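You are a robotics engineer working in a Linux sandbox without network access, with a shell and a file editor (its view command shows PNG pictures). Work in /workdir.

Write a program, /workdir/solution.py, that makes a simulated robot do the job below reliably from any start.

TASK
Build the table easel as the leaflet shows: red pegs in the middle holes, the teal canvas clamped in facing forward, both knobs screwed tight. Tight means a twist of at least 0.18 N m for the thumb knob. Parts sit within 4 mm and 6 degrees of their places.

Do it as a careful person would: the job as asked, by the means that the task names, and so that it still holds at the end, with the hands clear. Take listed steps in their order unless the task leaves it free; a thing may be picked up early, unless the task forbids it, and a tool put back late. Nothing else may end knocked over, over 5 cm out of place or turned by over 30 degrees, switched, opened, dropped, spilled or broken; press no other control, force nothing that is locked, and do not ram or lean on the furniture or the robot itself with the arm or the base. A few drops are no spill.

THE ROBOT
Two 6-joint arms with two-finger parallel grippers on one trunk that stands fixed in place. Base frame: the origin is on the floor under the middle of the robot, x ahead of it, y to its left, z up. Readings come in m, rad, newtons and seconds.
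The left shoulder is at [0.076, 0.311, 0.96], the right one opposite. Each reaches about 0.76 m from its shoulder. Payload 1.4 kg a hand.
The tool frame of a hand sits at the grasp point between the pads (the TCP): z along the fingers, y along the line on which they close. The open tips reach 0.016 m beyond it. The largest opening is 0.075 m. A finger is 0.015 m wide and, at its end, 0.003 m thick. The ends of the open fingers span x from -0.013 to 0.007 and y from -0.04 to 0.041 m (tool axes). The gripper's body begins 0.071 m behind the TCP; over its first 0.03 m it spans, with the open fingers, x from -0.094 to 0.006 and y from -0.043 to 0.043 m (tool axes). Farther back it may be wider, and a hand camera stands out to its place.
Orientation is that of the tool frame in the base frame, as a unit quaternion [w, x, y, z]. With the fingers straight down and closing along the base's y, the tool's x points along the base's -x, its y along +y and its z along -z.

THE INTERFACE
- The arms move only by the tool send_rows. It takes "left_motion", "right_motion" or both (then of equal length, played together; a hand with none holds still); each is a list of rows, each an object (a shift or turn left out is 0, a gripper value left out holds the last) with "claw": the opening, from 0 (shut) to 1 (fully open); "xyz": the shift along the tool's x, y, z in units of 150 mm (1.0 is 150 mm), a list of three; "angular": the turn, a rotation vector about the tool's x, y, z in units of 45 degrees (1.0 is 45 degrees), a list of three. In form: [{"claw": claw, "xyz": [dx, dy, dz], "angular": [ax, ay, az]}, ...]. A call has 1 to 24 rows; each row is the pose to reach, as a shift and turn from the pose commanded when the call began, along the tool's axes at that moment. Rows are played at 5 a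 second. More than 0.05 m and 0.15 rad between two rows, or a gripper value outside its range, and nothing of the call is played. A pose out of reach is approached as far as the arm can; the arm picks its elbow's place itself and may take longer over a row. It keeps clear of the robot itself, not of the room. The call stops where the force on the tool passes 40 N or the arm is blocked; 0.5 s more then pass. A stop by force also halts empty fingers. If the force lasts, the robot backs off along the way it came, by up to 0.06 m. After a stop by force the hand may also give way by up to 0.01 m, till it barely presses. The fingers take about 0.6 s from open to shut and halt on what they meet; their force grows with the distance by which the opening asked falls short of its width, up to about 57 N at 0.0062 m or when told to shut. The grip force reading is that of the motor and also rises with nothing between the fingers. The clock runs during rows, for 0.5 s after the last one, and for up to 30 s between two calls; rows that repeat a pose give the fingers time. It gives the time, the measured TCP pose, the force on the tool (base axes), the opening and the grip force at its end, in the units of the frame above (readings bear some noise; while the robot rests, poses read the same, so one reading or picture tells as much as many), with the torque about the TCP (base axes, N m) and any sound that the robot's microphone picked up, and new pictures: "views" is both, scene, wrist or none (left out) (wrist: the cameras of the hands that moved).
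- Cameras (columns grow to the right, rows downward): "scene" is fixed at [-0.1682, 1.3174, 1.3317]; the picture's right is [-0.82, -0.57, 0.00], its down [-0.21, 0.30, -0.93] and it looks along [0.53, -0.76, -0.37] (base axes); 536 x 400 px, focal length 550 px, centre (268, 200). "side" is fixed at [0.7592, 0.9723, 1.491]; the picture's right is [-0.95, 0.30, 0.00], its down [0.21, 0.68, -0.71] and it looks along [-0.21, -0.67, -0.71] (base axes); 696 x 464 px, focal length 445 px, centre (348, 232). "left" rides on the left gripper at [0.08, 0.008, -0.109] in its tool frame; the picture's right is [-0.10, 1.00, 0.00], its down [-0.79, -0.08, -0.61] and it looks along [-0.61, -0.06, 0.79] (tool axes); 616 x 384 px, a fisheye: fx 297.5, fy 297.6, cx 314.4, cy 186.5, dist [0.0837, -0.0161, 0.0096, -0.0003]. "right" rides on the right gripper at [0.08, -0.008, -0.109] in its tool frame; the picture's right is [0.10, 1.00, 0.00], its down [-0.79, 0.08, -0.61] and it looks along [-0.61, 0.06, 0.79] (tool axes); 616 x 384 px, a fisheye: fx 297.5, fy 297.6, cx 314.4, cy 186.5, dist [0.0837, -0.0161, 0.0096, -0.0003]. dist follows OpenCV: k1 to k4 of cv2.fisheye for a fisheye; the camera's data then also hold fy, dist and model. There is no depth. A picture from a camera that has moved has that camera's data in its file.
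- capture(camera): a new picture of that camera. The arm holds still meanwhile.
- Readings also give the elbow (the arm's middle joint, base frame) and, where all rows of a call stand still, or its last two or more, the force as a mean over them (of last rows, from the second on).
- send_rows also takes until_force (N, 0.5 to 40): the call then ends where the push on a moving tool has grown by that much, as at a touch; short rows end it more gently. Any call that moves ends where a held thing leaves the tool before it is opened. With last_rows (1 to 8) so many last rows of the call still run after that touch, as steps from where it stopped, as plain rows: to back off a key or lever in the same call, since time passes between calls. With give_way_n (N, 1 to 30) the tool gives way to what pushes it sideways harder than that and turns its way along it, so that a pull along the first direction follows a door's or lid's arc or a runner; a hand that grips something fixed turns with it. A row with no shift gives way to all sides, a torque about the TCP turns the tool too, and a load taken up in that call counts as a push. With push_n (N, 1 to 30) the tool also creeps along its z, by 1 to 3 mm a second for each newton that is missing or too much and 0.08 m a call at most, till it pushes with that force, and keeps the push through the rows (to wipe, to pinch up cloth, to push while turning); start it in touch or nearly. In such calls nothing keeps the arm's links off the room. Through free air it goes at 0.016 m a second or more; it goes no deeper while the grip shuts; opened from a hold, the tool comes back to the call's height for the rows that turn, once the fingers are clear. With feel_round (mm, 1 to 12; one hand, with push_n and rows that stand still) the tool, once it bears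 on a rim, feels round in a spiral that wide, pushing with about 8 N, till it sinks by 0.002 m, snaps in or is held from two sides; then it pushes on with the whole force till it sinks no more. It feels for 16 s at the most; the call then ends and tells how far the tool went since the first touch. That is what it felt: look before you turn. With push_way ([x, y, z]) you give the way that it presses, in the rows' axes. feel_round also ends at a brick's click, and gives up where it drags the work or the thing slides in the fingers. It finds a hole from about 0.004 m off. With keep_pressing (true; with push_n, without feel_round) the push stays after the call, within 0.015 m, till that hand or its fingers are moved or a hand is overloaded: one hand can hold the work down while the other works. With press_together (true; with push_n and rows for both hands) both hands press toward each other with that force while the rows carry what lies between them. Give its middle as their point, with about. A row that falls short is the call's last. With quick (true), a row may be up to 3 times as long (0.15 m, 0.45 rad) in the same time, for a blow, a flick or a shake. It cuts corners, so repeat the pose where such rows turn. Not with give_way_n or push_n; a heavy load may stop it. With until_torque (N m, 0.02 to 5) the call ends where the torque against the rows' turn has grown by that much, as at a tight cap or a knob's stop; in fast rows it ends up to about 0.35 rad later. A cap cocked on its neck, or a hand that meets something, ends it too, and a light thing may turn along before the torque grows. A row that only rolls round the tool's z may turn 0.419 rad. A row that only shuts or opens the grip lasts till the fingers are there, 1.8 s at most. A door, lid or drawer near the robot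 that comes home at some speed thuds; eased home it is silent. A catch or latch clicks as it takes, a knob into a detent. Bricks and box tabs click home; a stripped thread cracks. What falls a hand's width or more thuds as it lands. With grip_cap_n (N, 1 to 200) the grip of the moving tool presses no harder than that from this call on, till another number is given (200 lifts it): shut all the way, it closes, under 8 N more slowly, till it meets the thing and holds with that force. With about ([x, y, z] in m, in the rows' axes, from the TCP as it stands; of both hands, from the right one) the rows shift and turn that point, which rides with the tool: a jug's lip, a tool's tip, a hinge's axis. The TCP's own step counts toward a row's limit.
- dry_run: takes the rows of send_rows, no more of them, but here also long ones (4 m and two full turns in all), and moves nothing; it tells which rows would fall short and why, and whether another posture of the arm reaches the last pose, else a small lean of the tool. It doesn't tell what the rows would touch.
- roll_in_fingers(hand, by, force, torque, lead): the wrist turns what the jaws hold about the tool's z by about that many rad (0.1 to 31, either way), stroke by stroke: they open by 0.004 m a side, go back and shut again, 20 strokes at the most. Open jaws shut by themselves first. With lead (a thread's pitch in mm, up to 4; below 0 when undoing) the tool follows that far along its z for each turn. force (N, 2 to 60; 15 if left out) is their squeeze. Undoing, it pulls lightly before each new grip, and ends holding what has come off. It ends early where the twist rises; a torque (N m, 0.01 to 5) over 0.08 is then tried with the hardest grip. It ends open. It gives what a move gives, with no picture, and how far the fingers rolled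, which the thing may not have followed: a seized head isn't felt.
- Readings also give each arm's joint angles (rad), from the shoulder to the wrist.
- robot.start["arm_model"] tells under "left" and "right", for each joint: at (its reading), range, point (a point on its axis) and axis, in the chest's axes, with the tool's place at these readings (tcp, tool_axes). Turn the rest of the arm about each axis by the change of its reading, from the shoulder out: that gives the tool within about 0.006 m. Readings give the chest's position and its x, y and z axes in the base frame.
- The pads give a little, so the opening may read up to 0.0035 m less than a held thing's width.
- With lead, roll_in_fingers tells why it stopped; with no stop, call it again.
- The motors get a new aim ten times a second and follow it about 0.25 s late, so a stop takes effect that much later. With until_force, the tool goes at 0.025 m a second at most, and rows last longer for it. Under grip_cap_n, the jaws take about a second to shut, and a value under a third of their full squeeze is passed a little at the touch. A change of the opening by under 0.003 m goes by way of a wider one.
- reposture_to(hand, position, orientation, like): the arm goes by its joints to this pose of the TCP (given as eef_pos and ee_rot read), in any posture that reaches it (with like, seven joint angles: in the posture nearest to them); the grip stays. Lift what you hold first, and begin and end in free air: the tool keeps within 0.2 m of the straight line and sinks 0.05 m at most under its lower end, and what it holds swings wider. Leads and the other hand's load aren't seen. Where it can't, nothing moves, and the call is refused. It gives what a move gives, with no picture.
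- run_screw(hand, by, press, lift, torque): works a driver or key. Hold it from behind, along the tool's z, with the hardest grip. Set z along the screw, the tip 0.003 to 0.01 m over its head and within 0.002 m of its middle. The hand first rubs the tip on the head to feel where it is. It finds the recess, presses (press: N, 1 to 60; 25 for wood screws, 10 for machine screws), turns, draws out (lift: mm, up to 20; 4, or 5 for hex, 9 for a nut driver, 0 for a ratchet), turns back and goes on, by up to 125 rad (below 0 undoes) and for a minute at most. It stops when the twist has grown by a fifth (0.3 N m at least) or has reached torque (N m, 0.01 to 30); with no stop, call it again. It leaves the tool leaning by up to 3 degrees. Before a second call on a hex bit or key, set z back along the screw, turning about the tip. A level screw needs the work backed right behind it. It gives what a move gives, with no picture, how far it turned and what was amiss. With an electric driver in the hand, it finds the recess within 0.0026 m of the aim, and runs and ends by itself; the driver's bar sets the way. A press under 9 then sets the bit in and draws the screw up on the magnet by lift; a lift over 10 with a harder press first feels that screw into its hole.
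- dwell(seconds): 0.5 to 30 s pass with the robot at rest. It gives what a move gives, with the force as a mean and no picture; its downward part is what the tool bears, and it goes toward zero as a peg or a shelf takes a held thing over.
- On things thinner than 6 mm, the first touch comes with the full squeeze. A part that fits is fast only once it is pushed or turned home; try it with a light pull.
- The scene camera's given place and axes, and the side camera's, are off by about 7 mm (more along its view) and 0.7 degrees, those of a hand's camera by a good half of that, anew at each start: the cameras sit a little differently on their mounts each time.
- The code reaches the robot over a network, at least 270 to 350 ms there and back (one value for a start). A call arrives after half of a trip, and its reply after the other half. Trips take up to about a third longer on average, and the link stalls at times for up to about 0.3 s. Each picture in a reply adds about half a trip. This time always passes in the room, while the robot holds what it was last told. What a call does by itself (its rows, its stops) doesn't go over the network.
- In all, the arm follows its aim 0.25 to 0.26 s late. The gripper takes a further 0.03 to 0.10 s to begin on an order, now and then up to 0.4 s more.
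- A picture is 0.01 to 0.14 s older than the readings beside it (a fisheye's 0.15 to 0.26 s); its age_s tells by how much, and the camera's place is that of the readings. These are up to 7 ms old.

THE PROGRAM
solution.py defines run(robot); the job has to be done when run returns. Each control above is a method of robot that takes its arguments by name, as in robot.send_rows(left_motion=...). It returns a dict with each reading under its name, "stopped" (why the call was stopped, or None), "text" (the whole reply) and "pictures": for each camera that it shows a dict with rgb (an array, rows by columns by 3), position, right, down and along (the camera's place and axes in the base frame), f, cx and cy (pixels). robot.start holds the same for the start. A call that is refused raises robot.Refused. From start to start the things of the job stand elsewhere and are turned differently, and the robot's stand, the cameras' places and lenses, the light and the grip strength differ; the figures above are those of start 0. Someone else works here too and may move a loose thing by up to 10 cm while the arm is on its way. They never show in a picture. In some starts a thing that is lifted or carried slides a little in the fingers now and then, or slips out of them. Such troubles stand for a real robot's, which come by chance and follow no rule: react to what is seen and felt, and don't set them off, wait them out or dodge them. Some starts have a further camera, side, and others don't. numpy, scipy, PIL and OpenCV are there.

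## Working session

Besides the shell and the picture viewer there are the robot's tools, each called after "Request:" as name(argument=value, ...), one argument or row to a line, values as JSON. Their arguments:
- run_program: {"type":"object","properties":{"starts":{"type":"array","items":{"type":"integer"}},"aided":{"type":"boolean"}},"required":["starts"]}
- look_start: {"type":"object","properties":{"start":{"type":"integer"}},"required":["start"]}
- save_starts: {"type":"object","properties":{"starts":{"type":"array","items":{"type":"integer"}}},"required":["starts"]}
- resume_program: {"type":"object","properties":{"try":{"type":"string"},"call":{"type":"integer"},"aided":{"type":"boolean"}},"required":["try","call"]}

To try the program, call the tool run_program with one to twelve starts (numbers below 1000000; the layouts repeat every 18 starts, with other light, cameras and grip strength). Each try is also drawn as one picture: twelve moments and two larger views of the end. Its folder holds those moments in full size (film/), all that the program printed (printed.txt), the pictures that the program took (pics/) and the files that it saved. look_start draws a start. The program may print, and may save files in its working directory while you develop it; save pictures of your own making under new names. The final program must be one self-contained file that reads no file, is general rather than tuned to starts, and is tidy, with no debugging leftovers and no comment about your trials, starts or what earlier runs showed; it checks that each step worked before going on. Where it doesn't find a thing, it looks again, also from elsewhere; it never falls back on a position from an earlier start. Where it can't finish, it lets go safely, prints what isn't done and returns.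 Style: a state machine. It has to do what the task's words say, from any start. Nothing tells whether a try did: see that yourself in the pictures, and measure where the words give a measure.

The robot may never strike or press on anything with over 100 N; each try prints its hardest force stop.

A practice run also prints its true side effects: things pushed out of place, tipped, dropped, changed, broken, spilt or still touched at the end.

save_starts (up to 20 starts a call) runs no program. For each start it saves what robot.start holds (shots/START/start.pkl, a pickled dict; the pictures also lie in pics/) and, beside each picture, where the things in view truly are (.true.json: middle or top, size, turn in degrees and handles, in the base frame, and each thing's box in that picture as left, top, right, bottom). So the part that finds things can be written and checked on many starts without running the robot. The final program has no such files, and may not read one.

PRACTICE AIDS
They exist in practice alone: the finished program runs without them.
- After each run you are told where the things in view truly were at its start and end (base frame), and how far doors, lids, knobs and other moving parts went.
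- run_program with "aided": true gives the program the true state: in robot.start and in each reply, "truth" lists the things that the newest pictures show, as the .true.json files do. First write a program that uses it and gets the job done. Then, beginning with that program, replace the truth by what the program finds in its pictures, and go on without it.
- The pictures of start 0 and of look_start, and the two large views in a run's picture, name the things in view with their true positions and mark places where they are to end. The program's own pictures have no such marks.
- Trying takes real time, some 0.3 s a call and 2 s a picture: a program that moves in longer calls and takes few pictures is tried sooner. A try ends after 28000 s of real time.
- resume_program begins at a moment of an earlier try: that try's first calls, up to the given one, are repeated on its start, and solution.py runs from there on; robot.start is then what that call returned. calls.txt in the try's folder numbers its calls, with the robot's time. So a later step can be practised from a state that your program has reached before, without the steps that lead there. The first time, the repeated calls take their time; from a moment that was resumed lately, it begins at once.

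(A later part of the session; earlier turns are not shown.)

```bash
cd /workdir; ls; wc -l src/*.py exp/*.py; cat b.sh build.py; cat src/a_geom.py src/b_shapes.py
```

```text
b.sh
build.py
bundle.py
cad.py
cadp.py
dev.py
ed.py
exp
kin0.py
lg.py
mk2.py
mk_layouts.py
mock.py
old
pics
q1.py
runs
shots
solution.py
src
start0
sv.py
t.py
t1.py
t10.py
t11.py
t12.py
t13.py
t14.py
t2.py
t3.py
t4.py
t5.py
t6.py
t7.py
t8.py
t9.py
tmp
truth.py
view.py
   163 src/a_geom.py
   151 src/b_shapes.py
   108 src/c_parts.py
   221 src/d_vision.py
   279 src/e_belief.py
   319 src/f_motion.py
    87 src/g_survey.py
   195 src/ga_finding.py
   289 src/h_plans.py
   177 src/i_stand.py
   220 src/j_hands.py
   231 src/k_fitting.py
   132 src/l_screwing.py
    74 exp/base.py
    49 exp/common.py
    49 exp/dev.py
    70 exp/e1.py
    11 exp/e10.py
    11 exp/e11.py
    74 exp/e12.py
    44 exp/e13.py
    38 exp/e14.py
    19 exp/e2.py
    16 exp/e3.py
    15 exp/e4.py
    31 exp/e5.py
    55 exp/e6.py
    21 exp/e7.py
     7 exp/e8.py
     3 exp/e9.py
    22 exp/logger.py
  3181 total
#!/bin/bash
cd /workdir; python3 build.py src/*.py exp/logger.py exp/dev.py exp/base.py exp/$1.py
import sys, re
def build(files, out='solution.py'):
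    txt=''
    for f in files:
        s=open(f).read()
        s=re.sub(r'^from [a-z]_\w+ import \*\n','',s,flags=re.M)
        txt+=s.strip('\n')+'\n\n\n'
    open(out,'w').write(txt.rstrip('\n')+'\n')
    compile(txt,out,'exec')
    print('built',len(txt.splitlines()),'lines')
if __name__=='__main__': build(sys.argv[1:])
import collections
import enum
import functools
import itertools

import cv2
import numpy as np
from scipy import ndimage, sparse
from scipy.sparse.csgraph import dijkstra
from scipy.spatial import ConvexHull
from scipy.spatial.transform import Rotation

# ---------------------------------------------------------------- rigid motions

EX, EY, EZ = np.eye(3)
rad = np.radians


def vec(*values):
    return np.array(values, float)


def unit(v):
    return np.asarray(v, float) / (np.linalg.norm(v) + 1e-12)


def norm(v):
    return float(np.linalg.norm(v))


def wrap(angle):
    return (angle + np.pi) % (2 * np.pi) - np.pi


def rotation(vector):
    return cv2.Rodrigues(np.array(vector, float))[0]


def rotvec(R):
    return Rotation.from_matrix(R[:3, :3]).as_rotvec()


def pose(R=None, p=None):
    T = np.eye(4)
    if R is not None:
        T[:3, :3] = R
    if p is not None:
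        T[:3, 3] = p
    return T


def shift(x, y, z):
    return pose(p=(x, y, z))


def turn(axis, angle):
    return pose(rotation(unit(axis) * angle))


def inv(T):
    return pose(T[:3, :3].T, -T[:3, :3].T @ T[:3, 3])


def apply(T, points):
    return np.asarray(points, float) @ T[:3, :3].T + T[:3, 3]


def moved(T, offset):
    """The pose T, shifted along the base's axes."""
    return pose(T[:3, :3], T[:3, 3] + offset)


def flat(x, y, z, yaw):
    return shift(x, y, z) @ turn(EZ, yaw)


def yaw_of(T):
    return float(np.arctan2(T[1, 0], T[0, 0]))


def frame(p, z, y):
    """A pose at p with the given z axis and its y axis as near to y as can be."""
    z = unit(z)
    x = unit(np.cross(y, z))
    return pose(np.column_stack([x, np.cross(z, x), z]), p)


def apart(A, B):
    """Distance and angle between two poses."""
    return norm(A[:3, 3] - B[:3, 3]), norm(rotvec(A[:3, :3].T @ B[:3, :3]))


def blend(A, B, s):
    R = A[:3, :3] @ rotation(rotvec(A[:3, :3].T @ B[:3, :3]) * s)
    return pose(R, A[:3, 3] + s * (B[:3, 3] - A[:3, 3]))


# ---------------------------------------------------------------- the arms' kinematics

HANDS = ("left", "right")
SIDE = {"left": 1.0, "right": -1.0}
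SHOULDER_Z, UPPER_ARM, FOREARM, WRIST_LINK = 0.96, 0.264, (0.245, 0.06), 0.074
WRIST_IN_TOOL = vec(-0.044, 0.0, -0.1663)
JOINT_LOW = vec(-2.58, -1.535, 0.30, -1.535, -1.535, -2.059)
JOINT_HIGH = vec(2.58, 2.059, 3.054, 1.535, 1.535, 2.059)
TOOL_DOWN = np.diag([-1.0, 1.0, -1.0])


def arm_base(hand):
    return vec(0.06, 0.3 * SIDE[hand], SHOULDER_Z)


def axis_turns(axis, angles):
    """Rotation matrices about the x, y or z axis (0, 1, 2) for an array of angles."""
    R = np.zeros(np.shape(angles) + (3, 3))
    i, j = (axis + 1) % 3, (axis + 2) % 3
    R[..., axis, axis] = 1
    R[..., i, i] = R[..., j, j] = np.cos(angles)
    R[..., j, i], R[..., i, j] = np.sin(angles), -np.sin(angles)
    return R


def forward(hand, q, links=False):
    """The tool's pose at these joint angles (one set or many); with links, also the joints'
    places and axes."""
    steps = ((0, 0, 0), (0.02, 0, 0), (0, 0, UPPER_ARM), (FOREARM[0], 0, FOREARM[1]),
             (0, 0, -WRIST_LINK), (0, 0, 0))
    angles = q - vec(0, 0, np.pi / 2, np.pi / 2, 0, 0)
    R, p, places, ways = axis_turns(2, 0 * angles[..., 0]), arm_base(hand), [], []
    for k, (axis, step) in enumerate(zip((2, 1, 1, 1, 0, 2), steps)):
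        p = p + R @ step
        places.append(p)
        ways.append(R[..., axis])
        R = R @ axis_turns(axis, angles[..., k])
    T = np.zeros(R.shape[:-2] + (4, 4))
    T[..., :3, :3] = R @ TOOL_DOWN
    T[..., :3, 3], T[..., 3, 3] = p - T[..., :3, :3] @ WRIST_IN_TOOL, 1
    return (T, np.stack(places, -2), np.stack(ways, -2)) if links else T


def inverse(hand, T):
    """Joint angles for a tool pose (one or many), and how far the elbow is from stretched
    (below 0: out of reach)."""
    x, y, z = np.moveaxis(T[..., :3, :3] @ WRIST_IN_TOOL + T[..., :3, 3] - arm_base(hand), -1, 0)
    q0 = np.arctan2(y, x)
    M = axis_turns(2, -q0) @ T[..., :3, :3] @ TOOL_DOWN
    pitch = np.arctan2(M[..., 0, 2], M[..., 2, 2])
    q4 = -np.arcsin(np.clip(M[..., 1, 2], -1, 1))
    q5 = np.arctan2(M[..., 1, 0], M[..., 1, 1])
    r = np.hypot(x, y) - 0.02 + WRIST_LINK * np.sin(pitch)
    h = z + WRIST_LINK * np.cos(pitch)
    fore, kink = np.hypot(*FOREARM), np.arctan2(FOREARM[1], FOREARM[0])
    cos_bend = (r * r + h * h - UPPER_ARM ** 2 - fore ** 2) / (2 * UPPER_ARM * fore)
    bend = np.arccos(np.clip(cos_bend, -1, 1))
    q1 = np.arctan2(r, h) - np.arctan2(fore * np.sin(bend), UPPER_ARM + fore * np.cos(bend))
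    q2 = bend + kink
    q = np.stack([q0, q1, q2, wrap(pitch - q1 - q2 + np.pi), q4, q5], -1)
    return q, bend - np.maximum(cos_bend - 1, 0)


def joint_room(q):
    """How far the joints keep from their limits."""
    return np.minimum(q - JOINT_LOW, JOINT_HIGH - q).min(-1)
from a_geom import *

# ---------------------------------------------------------------- shapes: convex solids and their edges

EDGE_STEP = 0.0015


class Solid:
    """A convex solid given by its corners."""

    def __init__(self, corners):
        self.corners = np.array(corners, float)
        hull = ConvexHull(self.corners)
        _, first, face = np.unique(np.round(hull.equations, 5) + 0.0, axis=0,
                                   return_index=True, return_inverse=True)
        self.planes, face = hull.equations[first], face.ravel()
        self.middle = self.corners.mean(0)
        self.radius = np.linalg.norm(self.corners - self.middle, axis=1).max()
        self.edges = []
        for i, (simplex, neighbours) in enumerate(zip(hull.simplices, hull.neighbors)):
            for k, j in enumerate(neighbours):
                if j > i and face[i] != face[j]:
                    a, b = self.corners[np.delete(simplex, k)]
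                    self.edges.append((a, b, self.planes[face[i], :3], self.planes[face[j], :3]))
        self.wires = np.vstack([np.linspace(a, b, 2 + int(norm(b - a) / 0.02)) for a, b, _, _ in self.edges])

    def depth(self, points):
        """About how far the points lie outside (below 0: inside)."""
        return (points @ self.planes[:, :3].T + self.planes[:, 3]).max(-1)

    def hides(self, eye, points, grown):
        """Which points this solid, grown by so much, hides from the eye."""
        rays = points - eye
        length = np.linalg.norm(rays, axis=1)
        toward = self.middle - eye
        along = np.clip(rays @ toward / length, 0, length)
        near = np.flatnonzero(toward @ toward - 2 * along * (rays @ toward / length) + along ** 2
                              < (self.radius + 2 * abs(grown)) ** 2)
        hidden = np.zeros(len(points), bool)
        if len(near):
            start = self.planes[:, :3] @ eye + self.planes[:, 3] - grown
            slope = rays[near] @ self.planes[:, :3].T
            slope[np.abs(slope) < 1e-12] = 1e-12
            t = -start / slope
            enter = np.where(slope < 0, t, 0.0).max(1)
            hidden[near] = enter < np.minimum(np.where(slope > 0, t, 1.0).min(1), 1.0)
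        return hidden


def box(x0, x1, y0, y1, z0, z1):
    return np.array([(x, y, z) for x in (x0, x1) for y in (y0, y1) for z in (z0, z1)], float)


def slab(width, depth, z0, z1, x=0.0, y=0.0):
    return box(x - width / 2, x + width / 2, y - depth / 2, y + depth / 2, z0, z1)


def circle(radius, z, x=0.0, y=0.0, sides=20):
    a = np.arange(sides) * 2 * np.pi / sides
    radius = radius * 2 / (1 + np.cos(np.pi / sides))
    return np.column_stack([x + radius * np.cos(a), y + radius * np.sin(a), np.full(sides, z)])


def turned(*profile):
    """A solid of revolution about z from (radius, z) pairs."""
    return np.vstack([circle(r, z) for r, z in profile])


def oblong(width, depth, z, x=0.0, y=0.0):
    return np.array([(x + a * width / 2, y + b * depth / 2, z)
                     for a, b in ((-1, -1), (1, -1), (1, 1), (-1, 1))])


class Shape:
    """Convex solids, plus the rims of holes as (outline, normal of the face that they lie in).
    Edges below the level plain_above do not show in pictures."""

    def __init__(self, solids, rims=(), crease=rad(25), plain_above=-1.0):
        self.rims, self.plain_above = rims, plain_above
        self.solids = [Solid(corners) for corners in solids]
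        self.corners = np.vstack([s.corners for s in self.solids])
        self.middle = (self.corners.min(0) + self.corners.max(0)) / 2
        self.radius = np.linalg.norm(self.corners - self.middle, axis=1).max()
        lines = [(a, b, n1, n2, n1 @ n2 < np.cos(crease), False)
                 for s in self.solids for a, b, n1, n2 in s.edges]
        for outline, normal in rims:
            lines += [(a, b, normal, unit(outline.mean(0) - (a + b) / 2), True, True)
                      for a, b in zip(outline, np.roll(outline, -1, 0))]
        rows = []
        for a, b, n1, n2, sharp, rim in lines:
            n = max(1, int(round(norm(b - a) / EDGE_STEP)))
            for s in (np.arange(n) + 0.5) / n:
                rows.append(np.r_[a + s * (b - a), unit(b - a), n1, n2, sharp, rim, norm(b - a) / n])
        rows = np.array(rows)
        self.outer = np.ones(len(rows), bool)
        for face, other in ((rows[:, 6:9], rows[:, 9:12]), (rows[:, 9:12], rows[:, 6:9])):
            inward = face * (face * other).sum(1, keepdims=True) - other
            inward /= np.linalg.norm(inward, axis=1, keepdims=True) + 1e-9
            self.outer &= self.depth(rows[:, 0:3] + 2e-5 * face + 3e-4 * inward) > 0
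        self.outer |= rows[:, 13] > 0
        rows = rows[self.outer]
        self.points, self.tangents = rows[:, 0:3], rows[:, 3:6]
        self.normals = rows[:, 6:9], rows[:, 9:12]
        self.sharp, self.rim, self.spacing = rows[:, 12] > 0, rows[:, 13] > 0, rows[:, 14]
        self.lots = np.arange(len(rows)) * 0.6180339887 % 1.0
        self.probes = np.vstack([self.corners, self.points[~self.rim][::3]])
        self.half = self.corners.max(0) - self.middle

    def depth(self, points):
        return np.min([s.depth(points) for s in self.solids], axis=0)

    def gap(self, points, most):
        """How far the points lie outside the shape, up to most."""
        gaps = np.full(points.shape[:-1], most)
        near = (np.abs(points - self.middle) < self.half + most).all(-1)
        if near.any():
            gaps[near] = np.minimum(self.depth(points[near]), most)
        return gaps

    def hides(self, eye, points, grown=0.0):
        hidden = np.zeros(len(points), bool)
        for solid in self.solids:
            hidden |= solid.hides(eye, points, grown)
        return hidden

    def edges_seen_from(self, eye):
        """The edge samples that face the eye: their numbers, where they appear, the way out of
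        the solid there, and whether they lie on its contour."""
        first, second = self.normals
        a, b = (((eye - self.points) * n).sum(1, keepdims=True) for n in self.normals)
        contour = ((a > 0) != (b > 0))[:, 0] & ~self.rim
        k = np.flatnonzero((contour | self.sharp & (a > 0)[:, 0]) & (self.points[:, 2] > self.plain_above))
        first, second, a, b = first[k], second[k], a[k], b[k]
        outward = np.where(((a > 0) != (b > 0)), first * np.abs(b) + second * np.abs(a), first + second)
        outward /= np.linalg.norm(outward, axis=1, keepdims=True)
        return k, self.points[k], np.where(self.rim[k, None], second, outward), contour[k]


def shape_gap(moving, poses, still, T, most):
    """The gap, up to most, between a shape at each of many poses and another shape at T."""
    gaps = np.full(len(poses), most)
    poses = inv(T) @ poses
    R, p = poses[:, :3, :3], poses[:, :3, 3]
    offset = R @ moving.middle + p - still.middle
    near = (np.abs(offset) < still.half + np.abs(R) @ moving.half + most).all(1)
    near &= (np.abs(offset[:, None] @ R)[:, 0] < moving.half + still.half @ np.abs(R) + most).all(1)
    if near.any():
        R, p = R[near], p[near, None]
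        gaps[near] = np.minimum(still.gap(moving.probes @ R.transpose(0, 2, 1) + p, most).min(1),
                                moving.gap((still.probes - p) @ R, most).min(1))
    return gaps
```

```bash
cd /workdir; cat src/c_parts.py src/d_vision.py
```

```text
from b_shapes import *

# ---------------------------------------------------------------- the parts, in metres

TABLE_Z = 0.74
LEAN = rad(12)
POST_X = 0.05
POST_LENGTH, STUD_END, MIDDLE_HOLE = 0.2455, 0.267, 0.070
MORTISE_DEPTH = 0.0378
CUP_X = 0.106

# The top of the foot's cross bar, with z along the uprights and y to the back.
BAR = shift(0, -0.0132, 0.0548) @ turn(EX, -LEAN)
ON_SIDE = turn(EX, np.pi / 2)
BOTH = (-1, 1)

SHAPES = {
    "foot": Shape(
        [slab(0.028, 0.205, 0, 0.034, x=s * 0.099) for s in BOTH]
        + [slab(0.174, 0.030, 0.007, 0.027, y=0.0776), apply(BAR, slab(0.170, 0.038, -0.044, 0))],
        [(apply(BAR, oblong(0.0204, 0.0144, 0, s * POST_X)), BAR[:3, 2]) for s in BOTH]),
    "upright": Shape(
        [slab(0.020, 0.014, 0, 0.234),
         np.vstack([oblong(0.020, 0.014, 0.234), oblong(0.012, 0.0075, POST_LENGTH)]),
         turned((0.0026, POST_LENGTH), (0.0026, STUD_END - 0.003), (0.0008, STUD_END))],
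        [(apply(shift(0, 0, MIDDLE_HOLE + k * 0.02) @ ON_SIDE, circle(0.0033, s * 0.007, sides=12)),
          -s * EY) for s in BOTH for k in (-1, 0, 1)]),
    "peg": Shape([turned((0.007, 0), (0.007, 0.016)),
                  turned((0.0015, -0.02), (0.0029, -0.016), (0.0029, 0))]),
    "ledge": Shape(
        [slab(0.262, 0.058, 0, 0.014), slab(0.152, 0.005, 0.014, 0.020, y=-0.020)],
        [(oblong(0.0213, 0.015, 0.014, s * POST_X, 0.014), EZ) for s in BOTH]
        + [(circle(0.0165, 0.014, s * CUP_X, -0.001, 32), EZ) for s in BOTH]),
    "canvas": Shape([slab(0.152, 0.016, 0, 0.102)]),
    "clamp": Shape(
        [slab(0.140, 0.048, 0.004, 0.017), slab(0.140, 0.005, 0, 0.004, y=-0.0215)],
        [(oblong(0.021, 0.015, 0.017, s * POST_X, 0.009), EZ) for s in BOTH]),
    "rail": Shape([slab(0.140, 0.022, 0, 0.012)],
                  [(circle(0.0036, 0.012, s * POST_X, 0, 12), EZ) for s in BOTH]),
    "knob": Shape([turned((0.0078, 0), (0.0078, 0.005)),
                   turned((0.0136, 0.005), (0.0136, 0.0175), (0.009, 0.0193), (0.003, 0.020))]),
    "cup": Shape([turned((0.0135, 0), (0.0157, 0.003), (0.0157, 0.013)),
                  turned((0.019, 0.013), (0.019, 0.028))], plain_above=0.02),
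    "peg block": Shape([slab(0.084, 0.032, 0, 0.026)]),
    "canvas block": Shape([slab(0.176, 0.060, 0, 0.026)]),
    "leaflet": Shape([[(s * 0.21, y, z) for s in BOTH
                       for y, z in ((-0.0965, 0), (0.045, 0.265), (0.048, 0.263), (-0.093, 0))]]),
}

# How each part lies on the table, and the turns about its z axis that leave it the same.
LYING = {kind: np.eye(4) for kind in SHAPES}
LYING.update(upright=shift(0, 0, 0.007) @ ON_SIDE, peg=shift(0, 0, 0.007) @ ON_SIDE)
SYMMETRY = {"upright": 2, "rail": 2, "peg": 24, "knob": 24, "cup": 24}
SPINS = {kind: np.array([turn(EZ, 2 * np.pi * k / SYMMETRY.get(kind, 1))
                         for k in range(SYMMETRY.get(kind, 1))]) for kind in SHAPES}
ROUND = ("peg", "knob", "cup")


class Place:
    """Where a part belongs, in the foot's frame. It goes in along its own -z, and first meets
    the easel at the distance entry from there."""

    def __init__(self, kind, x, y, z, entry, turned_by=np.eye(4)):
        self.kind, self.entry = kind, entry
        self.local = BAR @ shift(x, y, z - MORTISE_DEPTH) @ turned_by
        self.body, self.done = None, False


def leaflet_steps():
    """The places in the leaflet's order, step by step."""
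    shelf = MIDDLE_HOLE + 0.021
    return [[Place("upright", s * POST_X, 0, 0, MORTISE_DEPTH) for s in BOTH],
            [Place("peg", s * POST_X, -0.007, MIDDLE_HOLE, 0.020, ON_SIDE) for s in BOTH],
            [Place("ledge", 0, -0.014, shelf - 0.014, STUD_END - shelf + 0.014)],
            [Place("canvas", 0, -0.016, shelf, 0.006)],
            [Place("clamp", 0, -0.009, shelf + 0.098, STUD_END - shelf - 0.098)],
            [Place("rail", 0, 0, POST_LENGTH, STUD_END - POST_LENGTH)],
            [Place("knob", s * POST_X, 0, POST_LENGTH + 0.012, STUD_END - POST_LENGTH - 0.012)
             for s in BOTH],
            [Place("cup", s * CUP_X, -0.015, shelf - 0.014, 0.014) for s in BOTH]]


# A finger by its cross-sections: level along the tool's z, thickness, back edge.
FINGER_LEVELS = ((0.0154, 0.0024, -0.0067), (-0.0117, 0.0073, -0.0266),
                 (-0.0494, 0.023, -0.075), (-0.062, 0.0231, -0.090))
FINGER_FRONT, FULL_OPENING = 0.006, 0.0749


def finger_shape(side):
    a, b, c, d = (np.array([(FINGER_FRONT, 0, z), (FINGER_FRONT, side * thick, z), (back, 0, z),
                            (back, side * 0.002, z)]) for z, thick, back in FINGER_LEVELS)
    return Shape([np.vstack([a, b]), np.vstack([b, c, d])], crease=np.pi)


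FINGERS = {side: finger_shape(side) for side in BOTH}
PALM = Shape([box(-0.094, 0.007, -0.045, 0.045, -0.105, -0.067),
              turned((0.033, -0.20), (0.033, -0.105))[::2] + vec(-0.044, 0, 0)])
CAMERA = Shape([np.vstack([box(0.073, 0.087, -0.024, 0.024, -0.128, -0.091),
                           box(0.062, 0.098, -0.024, 0.024, -0.116, -0.103)]),
                box(0.0, 0.07, -0.014, 0.014, -0.122, -0.102)])
TRUNK = Shape([box(-0.12, 0.155, -0.40, 0.40, 0.80, 0.95)])


@functools.cache
def jaws(opening):
    """Both fingers as one shape, at an opening in whole millimetres."""
    return Shape([solid.corners + s * opening / 2000 * EY
                  for s in BOTH for solid in FINGERS[s].solids], crease=np.pi)
from c_parts import *

# ---------------------------------------------------------------- pictures

# Colours as log(red / green), log(blue / green) and log(brightness), all against the table's:
# the middle and the spread of each.
COLOURS = {
    "table": ((0.0, 0.0, 0.0), (0.045, 0.05, 0.7)),
    "wood": ((0.42, -0.17, 0.4), (0.09, 0.09, 0.7)),
    "brown": ((0.43, -0.07, -0.35), (0.07, 0.08, 0.45)),
    "maroon": ((0.51, -0.01, -0.2), (0.09, 0.09, 0.6)),
    "red": ((1.1, 0.05, -0.2), (0.25, 0.15, 0.7)),
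    "black": ((0.19, 0.18, -0.75), (0.08, 0.09, 0.5)),
    "steel": ((0.17, 0.15, -0.1), (0.08, 0.09, 1.0)),
    "teal": ((-0.55, 0.12, -0.1), (0.25, 0.12, 0.6)),
    "white": ((0.24, 0.15, 0.7), (0.08, 0.09, 0.35)),
}
USUAL_TABLE_COLOUR = vec(-0.2, -0.2, 5.5)


class Lens:
    """How a hand's fisheye camera maps the room onto its pixels."""

    def __init__(self, picture):
        self.focal = vec(picture["f"], picture.get("fy", picture["f"]))
        self.centre, self.bend = vec(picture["cx"], picture["cy"]), np.array(picture["dist"], float)
        self.size = vec(*np.shape(picture["rgb"])[1::-1])

    def project(self, points):
        """Pixels of points that are given in the camera's frame."""
        off_axis = np.hypot(points[..., 0], points[..., 1]) + 1e-12
        t = np.minimum(np.arctan2(off_axis, points[..., 2]), 1.6)
        k, t2 = self.bend, t * t
        scale = t * (1 + t2 * (k[0] + t2 * (k[1] + t2 * (k[2] + t2 * k[3])))) / off_axis
        return self.centre + self.focal * points[..., :2] * scale[..., None]

    def inside(self, pixels, border=3):
        return ((pixels > border) & (pixels < self.size - 1 - border)).all(-1)


class View(Lens):
    """A picture of a hand's camera, with what the robot read when it was taken."""

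    def __init__(self, arms, hand, picture):
        super().__init__(picture)
        self.hand, table_colour = hand, arms[hand].table_colour
        self.postures = {side: (arm.q, arm.opening) for side, arm in arms.items()}
        self.q = inverse(hand, camera_pose(picture) @ inv(arms[hand].mount))[0]
        self.image = cv2.GaussianBlur(np.array(picture["rgb"], np.float32), (0, 0), 0.6)
        red, green, blue = np.moveaxis(cv2.GaussianBlur(self.image, (0, 0), 0.5) + 4, 2, 0)
        tints = np.log(np.dstack([red / green, blue / green, red + green + blue]))
        table = (np.abs(tints[..., :2] - table_colour[:2]).max(2) < 0.13) & (tints[..., 0] < -0.05)
        self.table_colour = np.median(tints[table], 0) if table.mean() > 0.03 else table_colour
        self.tints = tints - np.float32(self.table_colour)
        self.likenesses = {}

    def hands(self, belief):
        """Both hands as they stood when the picture was taken, as (shape, pose)."""
        return [part for side, (q, opening) in self.postures.items()
                for part in hand_shapes(opening, belief.arms[side].tool(self.q if side == self.hand else q))]

    def likeness(self, colours):
        """For each pixel, from 0 to 1, how well it fits one of these colours."""
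        if colours not in self.likenesses:
            away = np.min([(((self.tints - np.float32(COLOURS[c][0])) / np.float32(COLOURS[c][1]))
                            ** 2).sum(2) for c in colours], axis=0)
            self.likenesses[colours] = np.minimum(2 * np.exp(-0.5 * away), 1)
        return self.likenesses[colours]

    def edge_peaks(self, pixels, normals, reach, colours, inner, outer):
        """Along each normal, the likeliest edges within reach: their offsets and their scores.
        inner and outer tell whether the side before it has these colours and the side beyond
        it others."""
        steps = np.arange(-reach - 3, reach + 3.01, 0.5)
        line = pixels[:, None] + steps[:, None] * normals[:, None]
        across = normals[:, None, ::-1] * vec(-1, 1)
        before, middle, after = (sample(self.image, line + k * across, cv2.INTER_CUBIC)
                                 for k in (-1.2, 0, 1.2))
        profile = (before + middle + after) / 3
        slope = np.linalg.norm(profile[:, 6:-4] - profile[:, 4:-6], axis=2)
        askew = np.linalg.norm(after - before, axis=2)[:, 5:-5] / 2.4
        strength = (slope - askew) / (profile[:, 5:-5].mean(2) + 30)
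        like = sample(self.likeness(colours), line)
        score = np.clip((strength - 0.02) / 0.09, 0, 1)
        score *= 1 - inner[:, None] * 0.85 * (1 - np.maximum(like[:, :-10], like[:, 2:-8]))
        score *= 1 - outer[:, None] * 0.7 * np.minimum(like[:, 10:], like[:, 8:-2])
        a, b, c = slope[:, :-2], slope[:, 1:-1], slope[:, 2:]
        score = np.where((b >= a) & (b > c) & self.inside(line[:, 6:-6], 1), score[:, 1:-1], 0)
        offset = steps[6:-6] + np.clip(0.25 * (a - c) / np.minimum(a - 2 * b + c, -1e-9), -0.5, 0.5)
        best = np.argsort(-score, axis=1)[:, :2 + int(reach / 6)]
        return np.take_along_axis(offset, best, 1), np.take_along_axis(score, best, 1)


def sample(image, pixels, how=cv2.INTER_LINEAR):
    return cv2.remap(image, pixels.astype(np.float32), None, how, borderMode=cv2.BORDER_REPLICATE)


def camera_pose(picture):
    u, _, vt = np.linalg.svd(np.column_stack([picture[k] for k in ("right", "down", "along")]))
    return pose(u @ vt, picture["position"])


def hidden(eye, points, placed, grown):
    """Which points lie behind one of the placed shapes, given as (shape, pose)."""
    result = np.zeros(len(points), bool)
    rays = points - eye
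    lengths = (rays ** 2).sum(1)
    for shape, T in placed:
        toward = apply(T, shape.middle) - eye
        nearest = np.clip(rays @ toward / lengths, 0, 1)[:, None] * rays - toward
        near = np.flatnonzero(((nearest ** 2).sum(1) < (shape.radius + grown) ** 2) & ~result)
        if len(near):
            back = inv(T)
            result[near] = shape.hides(apply(back, eye), apply(back, points[near]), grown)
    return result


# ---------------------------------------------------------------- fitting a shape to a picture's edges

class Outline:
    """The edges of a placed shape that a camera should see, as short search lines."""

    def __init__(self, view, camera, shape, T, pivot, others, alike):
        to_camera, eye = inv(camera) @ T, camera[:3, 3]
        k, points, outward, contour = shape.edges_seen_from(apply(inv(T), eye))
        seen = apply(to_camera, points)
        pixels = view.project(seen)
        run = (view.project(seen + 1e-5 * shape.tangents[k] @ to_camera[:3, :3].T) - pixels) / 1e-5
        length = np.linalg.norm(run, axis=1) * shape.spacing[k]
        spacing = np.clip(length.sum() / 260, 2.0, 7.0)
        use = np.flatnonzero(shape.lots[k] < length / spacing)
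        use = use[~shape.hides(apply(inv(T), eye), shape.points[k[use]], -0.0003)]
        self.whole = len(use)
        use = use[view.inside(pixels[use]) & (seen[use, 2] > 0.015)]
        use = use[~hidden(eye, apply(T, points[use]), others, 0.0015)]
        k, seen, self.pixels, run = k[use], seen[use], pixels[use], run[use]
        points, outward = apply(T, points[use]), outward[use] @ T[:3, :3].T
        normals = run[:, ::-1] * vec(-1, 1) / (np.linalg.norm(run, axis=1, keepdims=True) + 1e-9)
        slope = np.stack([((view.project(seen + 1e-5 * e) - self.pixels) * normals).sum(1)
                          for e in camera[:3, :3]], 1) / 1e-5
        sign = np.where((slope * outward).sum(1) < 0, -1.0, 1.0)[:, None]
        self.normals, slope = normals * sign, slope * sign
        self.jacobian = np.hstack([slope, np.cross(points - pivot, slope)])
        beyond = eye + 6 * (points + 0.002 * outward - eye)
        self.contour, self.rim = contour[use], shape.rim[k]
        self.free = self.contour & ~hidden(eye, beyond, alike + [(shape, T)], 0.0)
        self.weight = np.where(self.free | self.rim, 1.0, 0.4) * np.minimum(spacing / 4, 1)
        self.scale = np.median(np.linalg.norm(slope, axis=1)) if len(use) else 1.0

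    def search(self, view, reach, colours):
        inner = np.where(self.contour | self.rim, 1.0, 0.6)
        self.offsets, self.scores = view.edge_peaks(self.pixels, self.normals, reach, colours,
                                                    inner, self.free * 1.0)

    def agreement(self, motions, blur):
        """For each motion, line and edge found there, how well the moved line meets that edge."""
        misses = (motions @ self.jacobian.T)[..., None] - self.offsets
        return self.scores * np.exp(-0.5 * np.minimum((misses / blur) ** 2, 30))

    def best_motion(self, start, spread, blurs, random):
        """The likeliest small motion of the shape and its precision; the shape is expected at
        the motion start, with this covariance."""
        prior = np.linalg.inv(spread)

        def worth(motions, blur):
            fit = np.log(0.1 + self.agreement(motions, blur).sum(2)) @ self.weight
            return 0.5 * fit - 0.5 * (((motions - start) @ prior) * (motions - start)).sum(1)

        motions = np.zeros((1, 6))
        if blurs[0] > 1.5:
            draws = random.standard_normal((500, 6)) * random.uniform(0.3, 1.5, (500, 1))
            motions = np.vstack([motions, start + draws @ np.linalg.cholesky(spread).T])
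            motions = motions[np.argsort(-worth(motions, blurs[0]))[:10]]
        J = self.jacobian
        for blur in blurs:
            share = self.agreement(motions, blur)
            share *= self.weight[:, None] / (0.1 + share.sum(2, keepdims=True)) / blur ** 2
            precision = (J.T * share.sum(2)[:, None]) @ J
            pull = (share * self.offsets).sum(2) @ J + prior @ start
            motions = np.linalg.solve(precision + prior, pull[..., None])[..., 0]
        best = np.argmax(worth(motions, blurs[-1]))
        return motions[best], precision[best]


GOOD_FIT, FAIR_FIT, NO_FIT = 0.62, 0.47, 0.27


class Fit:
    """A shape's pose fitted to one picture. motion is how far it went from the expected pose
    (a shift of the pivot and a turn); quality is the share of its outline that was found."""

    def __init__(self, view, camera, shape, T, colours, spread, others, alike, random):
        self.pivot = pivot = apply(T, shape.middle)
        self.motion, self.precision = np.zeros(6), np.zeros((6, 6))
        self.quality = self.evidence = self.lines = self.share = 0.0
        doubt = None
        for _ in range(4):
            step = shift(*(pivot + self.motion[:3])) @ pose(rotation(self.motion[3:])) @ shift(*-pivot)
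            outline = Outline(view, camera, shape, step @ T, pivot + self.motion[:3], others, alike)
            if len(outline.pixels) < 8:
                self.quality = self.evidence = self.lines = self.share = 0.0
                return
            J = outline.jacobian
            if doubt is None:
                doubt = np.percentile(np.sqrt(((J @ spread) * J).sum(1)), 80)
            finest = max(0.7, 0.0002 * outline.scale)
            outline.search(view, int(np.clip(2.5 * doubt + 2.5, 3, 45)), colours)
            blurs = np.geomspace(np.clip(doubt / 2.5, 1.5 * finest, 7), finest, 6)
            motion, self.precision = outline.best_motion(-self.motion, spread, blurs, random)
            self.motion = self.motion + motion
            found = np.minimum(2 * outline.agreement(motion[None], 1.3 * finest)[0].max(1), 1)
            firm = outline.weight * np.where(outline.free | outline.rim, 1.0, 0.4)
            self.quality, self.evidence = found @ firm / firm.sum(), found @ firm
            self.lines, self.share = firm.sum(), len(found) / outline.whole
            doubt = np.percentile(np.abs(J @ motion), 90) / 6
            if doubt < 0.25:
                return

    @property
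    def good(self):
        return self.quality > GOOD_FIT and self.evidence > 6
```

```bash
cd /workdir; cat src/e_belief.py
```

```text
from d_vision import *

# ---------------------------------------------------------------- what is believed about arms and parts

# Standard deviations of an arm's unknowns. Its joints truly stand off their readings by an offset,
# a gain, a sag under gravity and a play that changes with every move; its camera and its fingers
# sit a little off their places.
ARM_DOUBT = np.concatenate([
    vec(15, 30, 35, 45, 25, 30), vec(8, 10, 14, 10, 5, 4), vec(0, 2, 4, 12, 15, 12),
    vec(3.5, 2.5, 2.5, 3, 3, 3), vec(3, 3, 5, 12, 12, 12), vec(1, 1, 1, 6, 6, 6)]) * 1e-3
OFFSET, GAIN, SAG, PLAY, MOUNT, TIP = (slice(6 * k, 6 * k + 6) for k in range(6))
USUAL_JOINTS = vec(0, 0.6, 1.7, 0.5, 0, 0)
PLAY_KEPT = vec(0.75, 1, 1, 1, 0.97, 0.97)
MOST_BODIES = 20

PAINT = {"foot": ("wood",), "upright": ("wood",), "ledge": ("wood",), "rail": ("wood",),
         "clamp": ("maroon",), "peg": ("red",), "knob": ("black",), "cup": ("steel", "black"),
         "canvas": ("teal", "white", "wood"), "peg block": ("brown",), "canvas block": ("brown",),
         "leaflet": ("white",)}


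def nudge(v):
    return pose(rotation(v[3:]), v[:3])


def lever(T, pivot):
    """Turns a small motion in the frame T into one of the pivot, along the base's axes."""
    R = T[:3, :3]
    return np.block([[R, np.cross(R.T, pivot - T[:3, 3]).T], [np.zeros((3, 3)), R]])


def fit_floor(camera, shape, T):
    """The covariance of the error that all of a shape's edges in one picture share."""
    ray = apply(T, shape.middle) - camera[:3, 3]
    across = 1e-4 + 8e-4 * norm(ray) + 3e-3 * norm(ray) ** 2
    floor = np.diag(np.repeat([across, 1e-3 + across / shape.radius / 2], 3) ** 2)
    floor[:3, :3] += np.outer(ray, ray) * (across / shape.radius / 2) ** 2
    return floor


def hand_shapes(opening, T):
    return [(jaws(round(opening * 1000)), T), (PALM, T @ shift(0, 0, 0.004))]


def gravity_torques(hand, q):
    T, places, ways = forward(hand, q, True)
    weights = ((12, places[..., 1:3, :].mean(-2)), (9, places[..., 2:4, :].mean(-2)),
               (5, places[..., 4, :]), (7, T[..., :3, :] @ vec(-0.04, 0, -0.1, 1)))
    torques = np.zeros(np.shape(q))
    for (weight, centre), last in zip(weights, (2, 3, 4, 6)):
        arm = np.cross(centre[..., None, :] - places, -weight * EZ)
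        torques[..., :last] += (ways * arm).sum(-1)[..., :last]
    return torques - vec(0, 6, 3, 0, 0, 0)


class Arm:
    """An arm's readings, its last command and its errors as far as they are known."""

    def __init__(self, hand, first, mount):
        self.hand, self.mount = hand, mount
        self.slots = slice(first, first + len(ARM_DOUBT))
        self.errors = np.zeros(len(ARM_DOUBT))
        self.q, self.opening, self.force = np.zeros(6), FULL_OPENING, np.zeros(3)
        self.table_colour = USUAL_TABLE_COLOUR
        self.command, self.aim, self.lens = np.eye(4), self.q, None
        self.bias, self.rests, self.recent = np.zeros(6), 0, {}

    def terms(self, q):
        return np.ones(6), q - USUAL_JOINTS, gravity_torques(self.hand, q), np.ones(6)

    def joint_errors(self, q):
        return sum(self.errors[part] * term
                   for part, term in zip((OFFSET, GAIN, SAG, PLAY), self.terms(q)))

    def links(self, q):
        T, places, ways = forward(self.hand, q + self.joint_errors(q), True)
        return T @ nudge(self.errors[TIP]), places, ways

    def tool(self, q=None):
        """Where the tool truly is at these readings."""
        q = self.q if q is None else q
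        key = q.tobytes() + self.errors.tobytes()
        if key not in self.recent:
            self.recent = {**dict(list(self.recent.items())[-20:]), key: self.links(q)[0]}
        return self.recent[key]

    def camera_in_tool(self):
        return self.mount @ nudge(self.errors[MOUNT])

    def solve(self, T):
        """The readings at which the tool is truly at T, and the room that the joints have there."""
        true, bend = inverse(self.hand, T @ inv(nudge(self.errors[TIP])))
        q = true - self.joint_errors(true - self.errors[OFFSET])
        return q, np.minimum(joint_room(q), bend - 0.1)

    def jacobian(self, pivot, with_mount):
        """How a point of the tool (or of the camera) moves with this arm's errors."""
        T, places, ways = self.links(self.q)
        joints = np.vstack([np.cross(ways, pivot - places).T, ways.T])
        return np.hstack([joints * term for term in self.terms(self.q)]
                         + [lever(T @ self.camera_in_tool(), pivot) * with_mount, lever(T, pivot)])

    def gripper(self):
        return hand_shapes(self.opening, self.tool())


class Body:
    """A thing in the room: on the table (no parent), in a hand (an Arm) or on another body.
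    missed counts the pictures in a row that should have shown it and did not."""

    def __init__(self, kind, slots, T):
        self.kind, self.shape, self.slots = kind, SHAPES[kind], slots
        self.parent, self.local, self.missed = None, T, 0

    @property
    def pose(self):
        return frame_of(self.parent) @ self.local

    @property
    def middle(self):
        return apply(self.pose, self.shape.middle)


def frame_of(parent):
    if parent is None:
        return np.eye(4)
    return parent.tool() if isinstance(parent, Arm) else parent.pose


class Belief:
    """A Kalman filter over both arms' errors and the poses of all bodies."""

    def __init__(self, mounts):
        n = len(ARM_DOUBT)
        self.arms = {hand: Arm(hand, k * n, mounts[hand]) for k, hand in enumerate(HANDS)}
        self.bodies, self.table = [], None
        self.spread = np.zeros((2 * n + 6 * MOST_BODIES,) * 2)
        self.random = np.random.default_rng(0)
        for arm in self.arms.values():
            self.reset(arm.slots, np.diag(ARM_DOUBT ** 2))

    def reset(self, slots, spread):
        self.spread[slots, :] = self.spread[:, slots] = 0
        self.spread[slots, slots] = spread

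    def all(self, kind):
        return [body for body in self.bodies if body.kind == kind]

    def placed(self, without=()):
        """The bodies as (shape, pose), but for these and what they carry."""
        return [(body.shape, body.pose) for body in self.bodies
                if body not in without and (body.parent is None or body.parent not in without)]

    def held(self, arm):
        return next((body for body in self.bodies if body.parent is arm), None)

    def add(self, kind, T, doubt):
        taken = [body.slots.start for body in self.bodies]
        first = next(k for k in range(2 * len(ARM_DOUBT), len(self.spread), 6) if k not in taken)
        self.bodies.append(Body(kind, slice(first, first + 6), T))
        self.put(self.bodies[-1], None, T, doubt)
        return self.bodies[-1]

    def put(self, body, parent, T, doubt):
        """Start anew with the body at T, carried by the parent. See loosen for the doubt."""
        body.parent, body.local = parent, inv(frame_of(parent)) @ T
        self.reset(body.slots, 0)
        self.loosen(body, doubt)

    def loosen(self, body, doubt, axes=None):
        """Add doubt about a body's pose: three shifts and three turns about a frame's axes
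        (the base's axes at the body's middle, unless a frame is given)."""
        axes = shift(*body.middle) if axes is None else axes
        A = np.linalg.solve(lever(body.pose, body.middle), lever(axes, body.middle))
        A[5] *= body.kind not in ROUND
        self.spread[body.slots, body.slots] += A @ np.diag(np.square(doubt)) @ A.T

    def arm_moved(self, arm, q):
        way = np.abs(q - arm.q).max()
        arm.q = q
        if way > 0.002:
            kept = PLAY_KEPT * np.exp(-way / 0.6)
            play = slice(arm.slots.start + PLAY.start, arm.slots.start + PLAY.stop)
            arm.errors[PLAY] *= kept
            self.spread[play, :] *= kept[:, None]
            self.spread[:, play] *= kept
            self.spread[play, play] += np.diag((1 - kept ** 2) * ARM_DOUBT[PLAY] ** 2)

    def jacobian(self, thing, pivot, with_mount=False):
        """How a point that rides with a body or an arm moves with all the unknowns."""
        J = np.zeros((6, len(self.spread)))
        while isinstance(thing, Body):
            J[:, thing.slots] = lever(thing.pose, pivot)
            thing = thing.parent
        if thing is not None:
            J[:, thing.slots] = thing.jacobian(pivot, with_mount)
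        return J

    def doubt_between(self, a, b, point):
        """The covariance of how a stands to b, at this point."""
        J = self.jacobian(a, point) - self.jacobian(b, point)
        return J @ self.spread @ J.T

    def camera(self, view):
        arm = self.arms[view.hand]
        self.arm_moved(arm, view.q)
        return arm.tool() @ arm.camera_in_tool()

    def scenery(self, view, without=None):
        """Everything that may stand in the camera's way in a view, as (shape, pose)."""
        return [(body.shape, body.pose) for body in self.bodies if body is not without] + view.hands(self)

    def fit(self, view, body):
        camera = self.camera(view)
        J = self.jacobian(body, body.middle) - self.jacobian(self.arms[view.hand], body.middle, True)
        alike = [(other.shape, other.pose) for other in self.bodies
                 if other is not body and set(PAINT[other.kind]) & set(PAINT[body.kind])]
        floor = fit_floor(camera, body.shape, body.pose)
        fit = Fit(view, camera, body.shape, body.pose, PAINT[body.kind],
                  J @ self.spread @ J.T + floor, self.scenery(view, body), alike, self.random)
        fit.jacobian, fit.floor = J, floor
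        return fit

    def learn(self, fit):
        link = self.spread @ fit.jacobian.T
        spread = fit.jacobian @ link + fit.floor
        change = link @ np.linalg.solve(spread, fit.motion)
        self.spread -= link @ np.linalg.solve(np.eye(6) + fit.precision @ spread, fit.precision) @ link.T
        self.spread = (self.spread + self.spread.T) / 2
        for arm in self.arms.values():
            arm.errors += change[arm.slots]
        for body in self.bodies:
            body.local = body.local @ nudge(change[body.slots])

    def observe(self, view, bodies, needed=None):
        """Fit these bodies to the picture in turn and learn from the good fits; for the needed
        one, a fair fit will do."""
        fits = {}
        for body in bodies:
            fit = self.fit(view, body)
            if fit.quality < 0.75 and fit.lines > 12:
                before = self.spread.copy()
                self.unsettle(body)
                wider = self.fit(view, body)
                if wider.quality > max(GOOD_FIT, fit.quality + 0.15):
                    fit = wider
                else:
                    self.spread = before
            if fit.good or body is needed and fit.quality > FAIR_FIT:
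                self.learn(fit)
                body.missed = 0
            elif fit.lines > 15 and fit.quality < NO_FIT:
                body.missed += 1
            fits[body] = fit
        return fits

    def unsettle(self, body):
        """Allow for the body having been pushed, or having slid in the fingers."""
        if body.parent is None:
            self.loosen(body, (0.006, 0.006, 0, 0, 0, 0.06))
        elif isinstance(body.parent, Arm):
            self.loosen(body, (0.004, 0.0005, 0.004, 0.02, 0.12, 0.02), body.parent.tool())
        else:
            self.loosen(body, (0.002, 0.002, 0.008, 0.04, 0.03, 0.01), body.pose)

    def seat_camera(self, view):
        """Learn from the open fingers' outlines how the camera sits on the hand."""
        arm = self.arms[view.hand]
        shape = jaws(round(arm.opening * 1000))
        camera, T = self.camera(view), arm.tool()
        pivot = apply(T, shape.middle)
        J = self.jacobian(arm, pivot) - self.jacobian(arm, pivot, True)
        floor = fit_floor(camera, shape, T)
        fit = Fit(view, camera, shape, T, ("black", "steel"), J @ self.spread @ J.T + floor,
                  [(PALM, T @ shift(0, 0, 0.012))], [], self.random)
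        fit.jacobian, fit.floor = J, floor
        if fit.quality > 0.5:
            self.learn(fit)
        return fit
```

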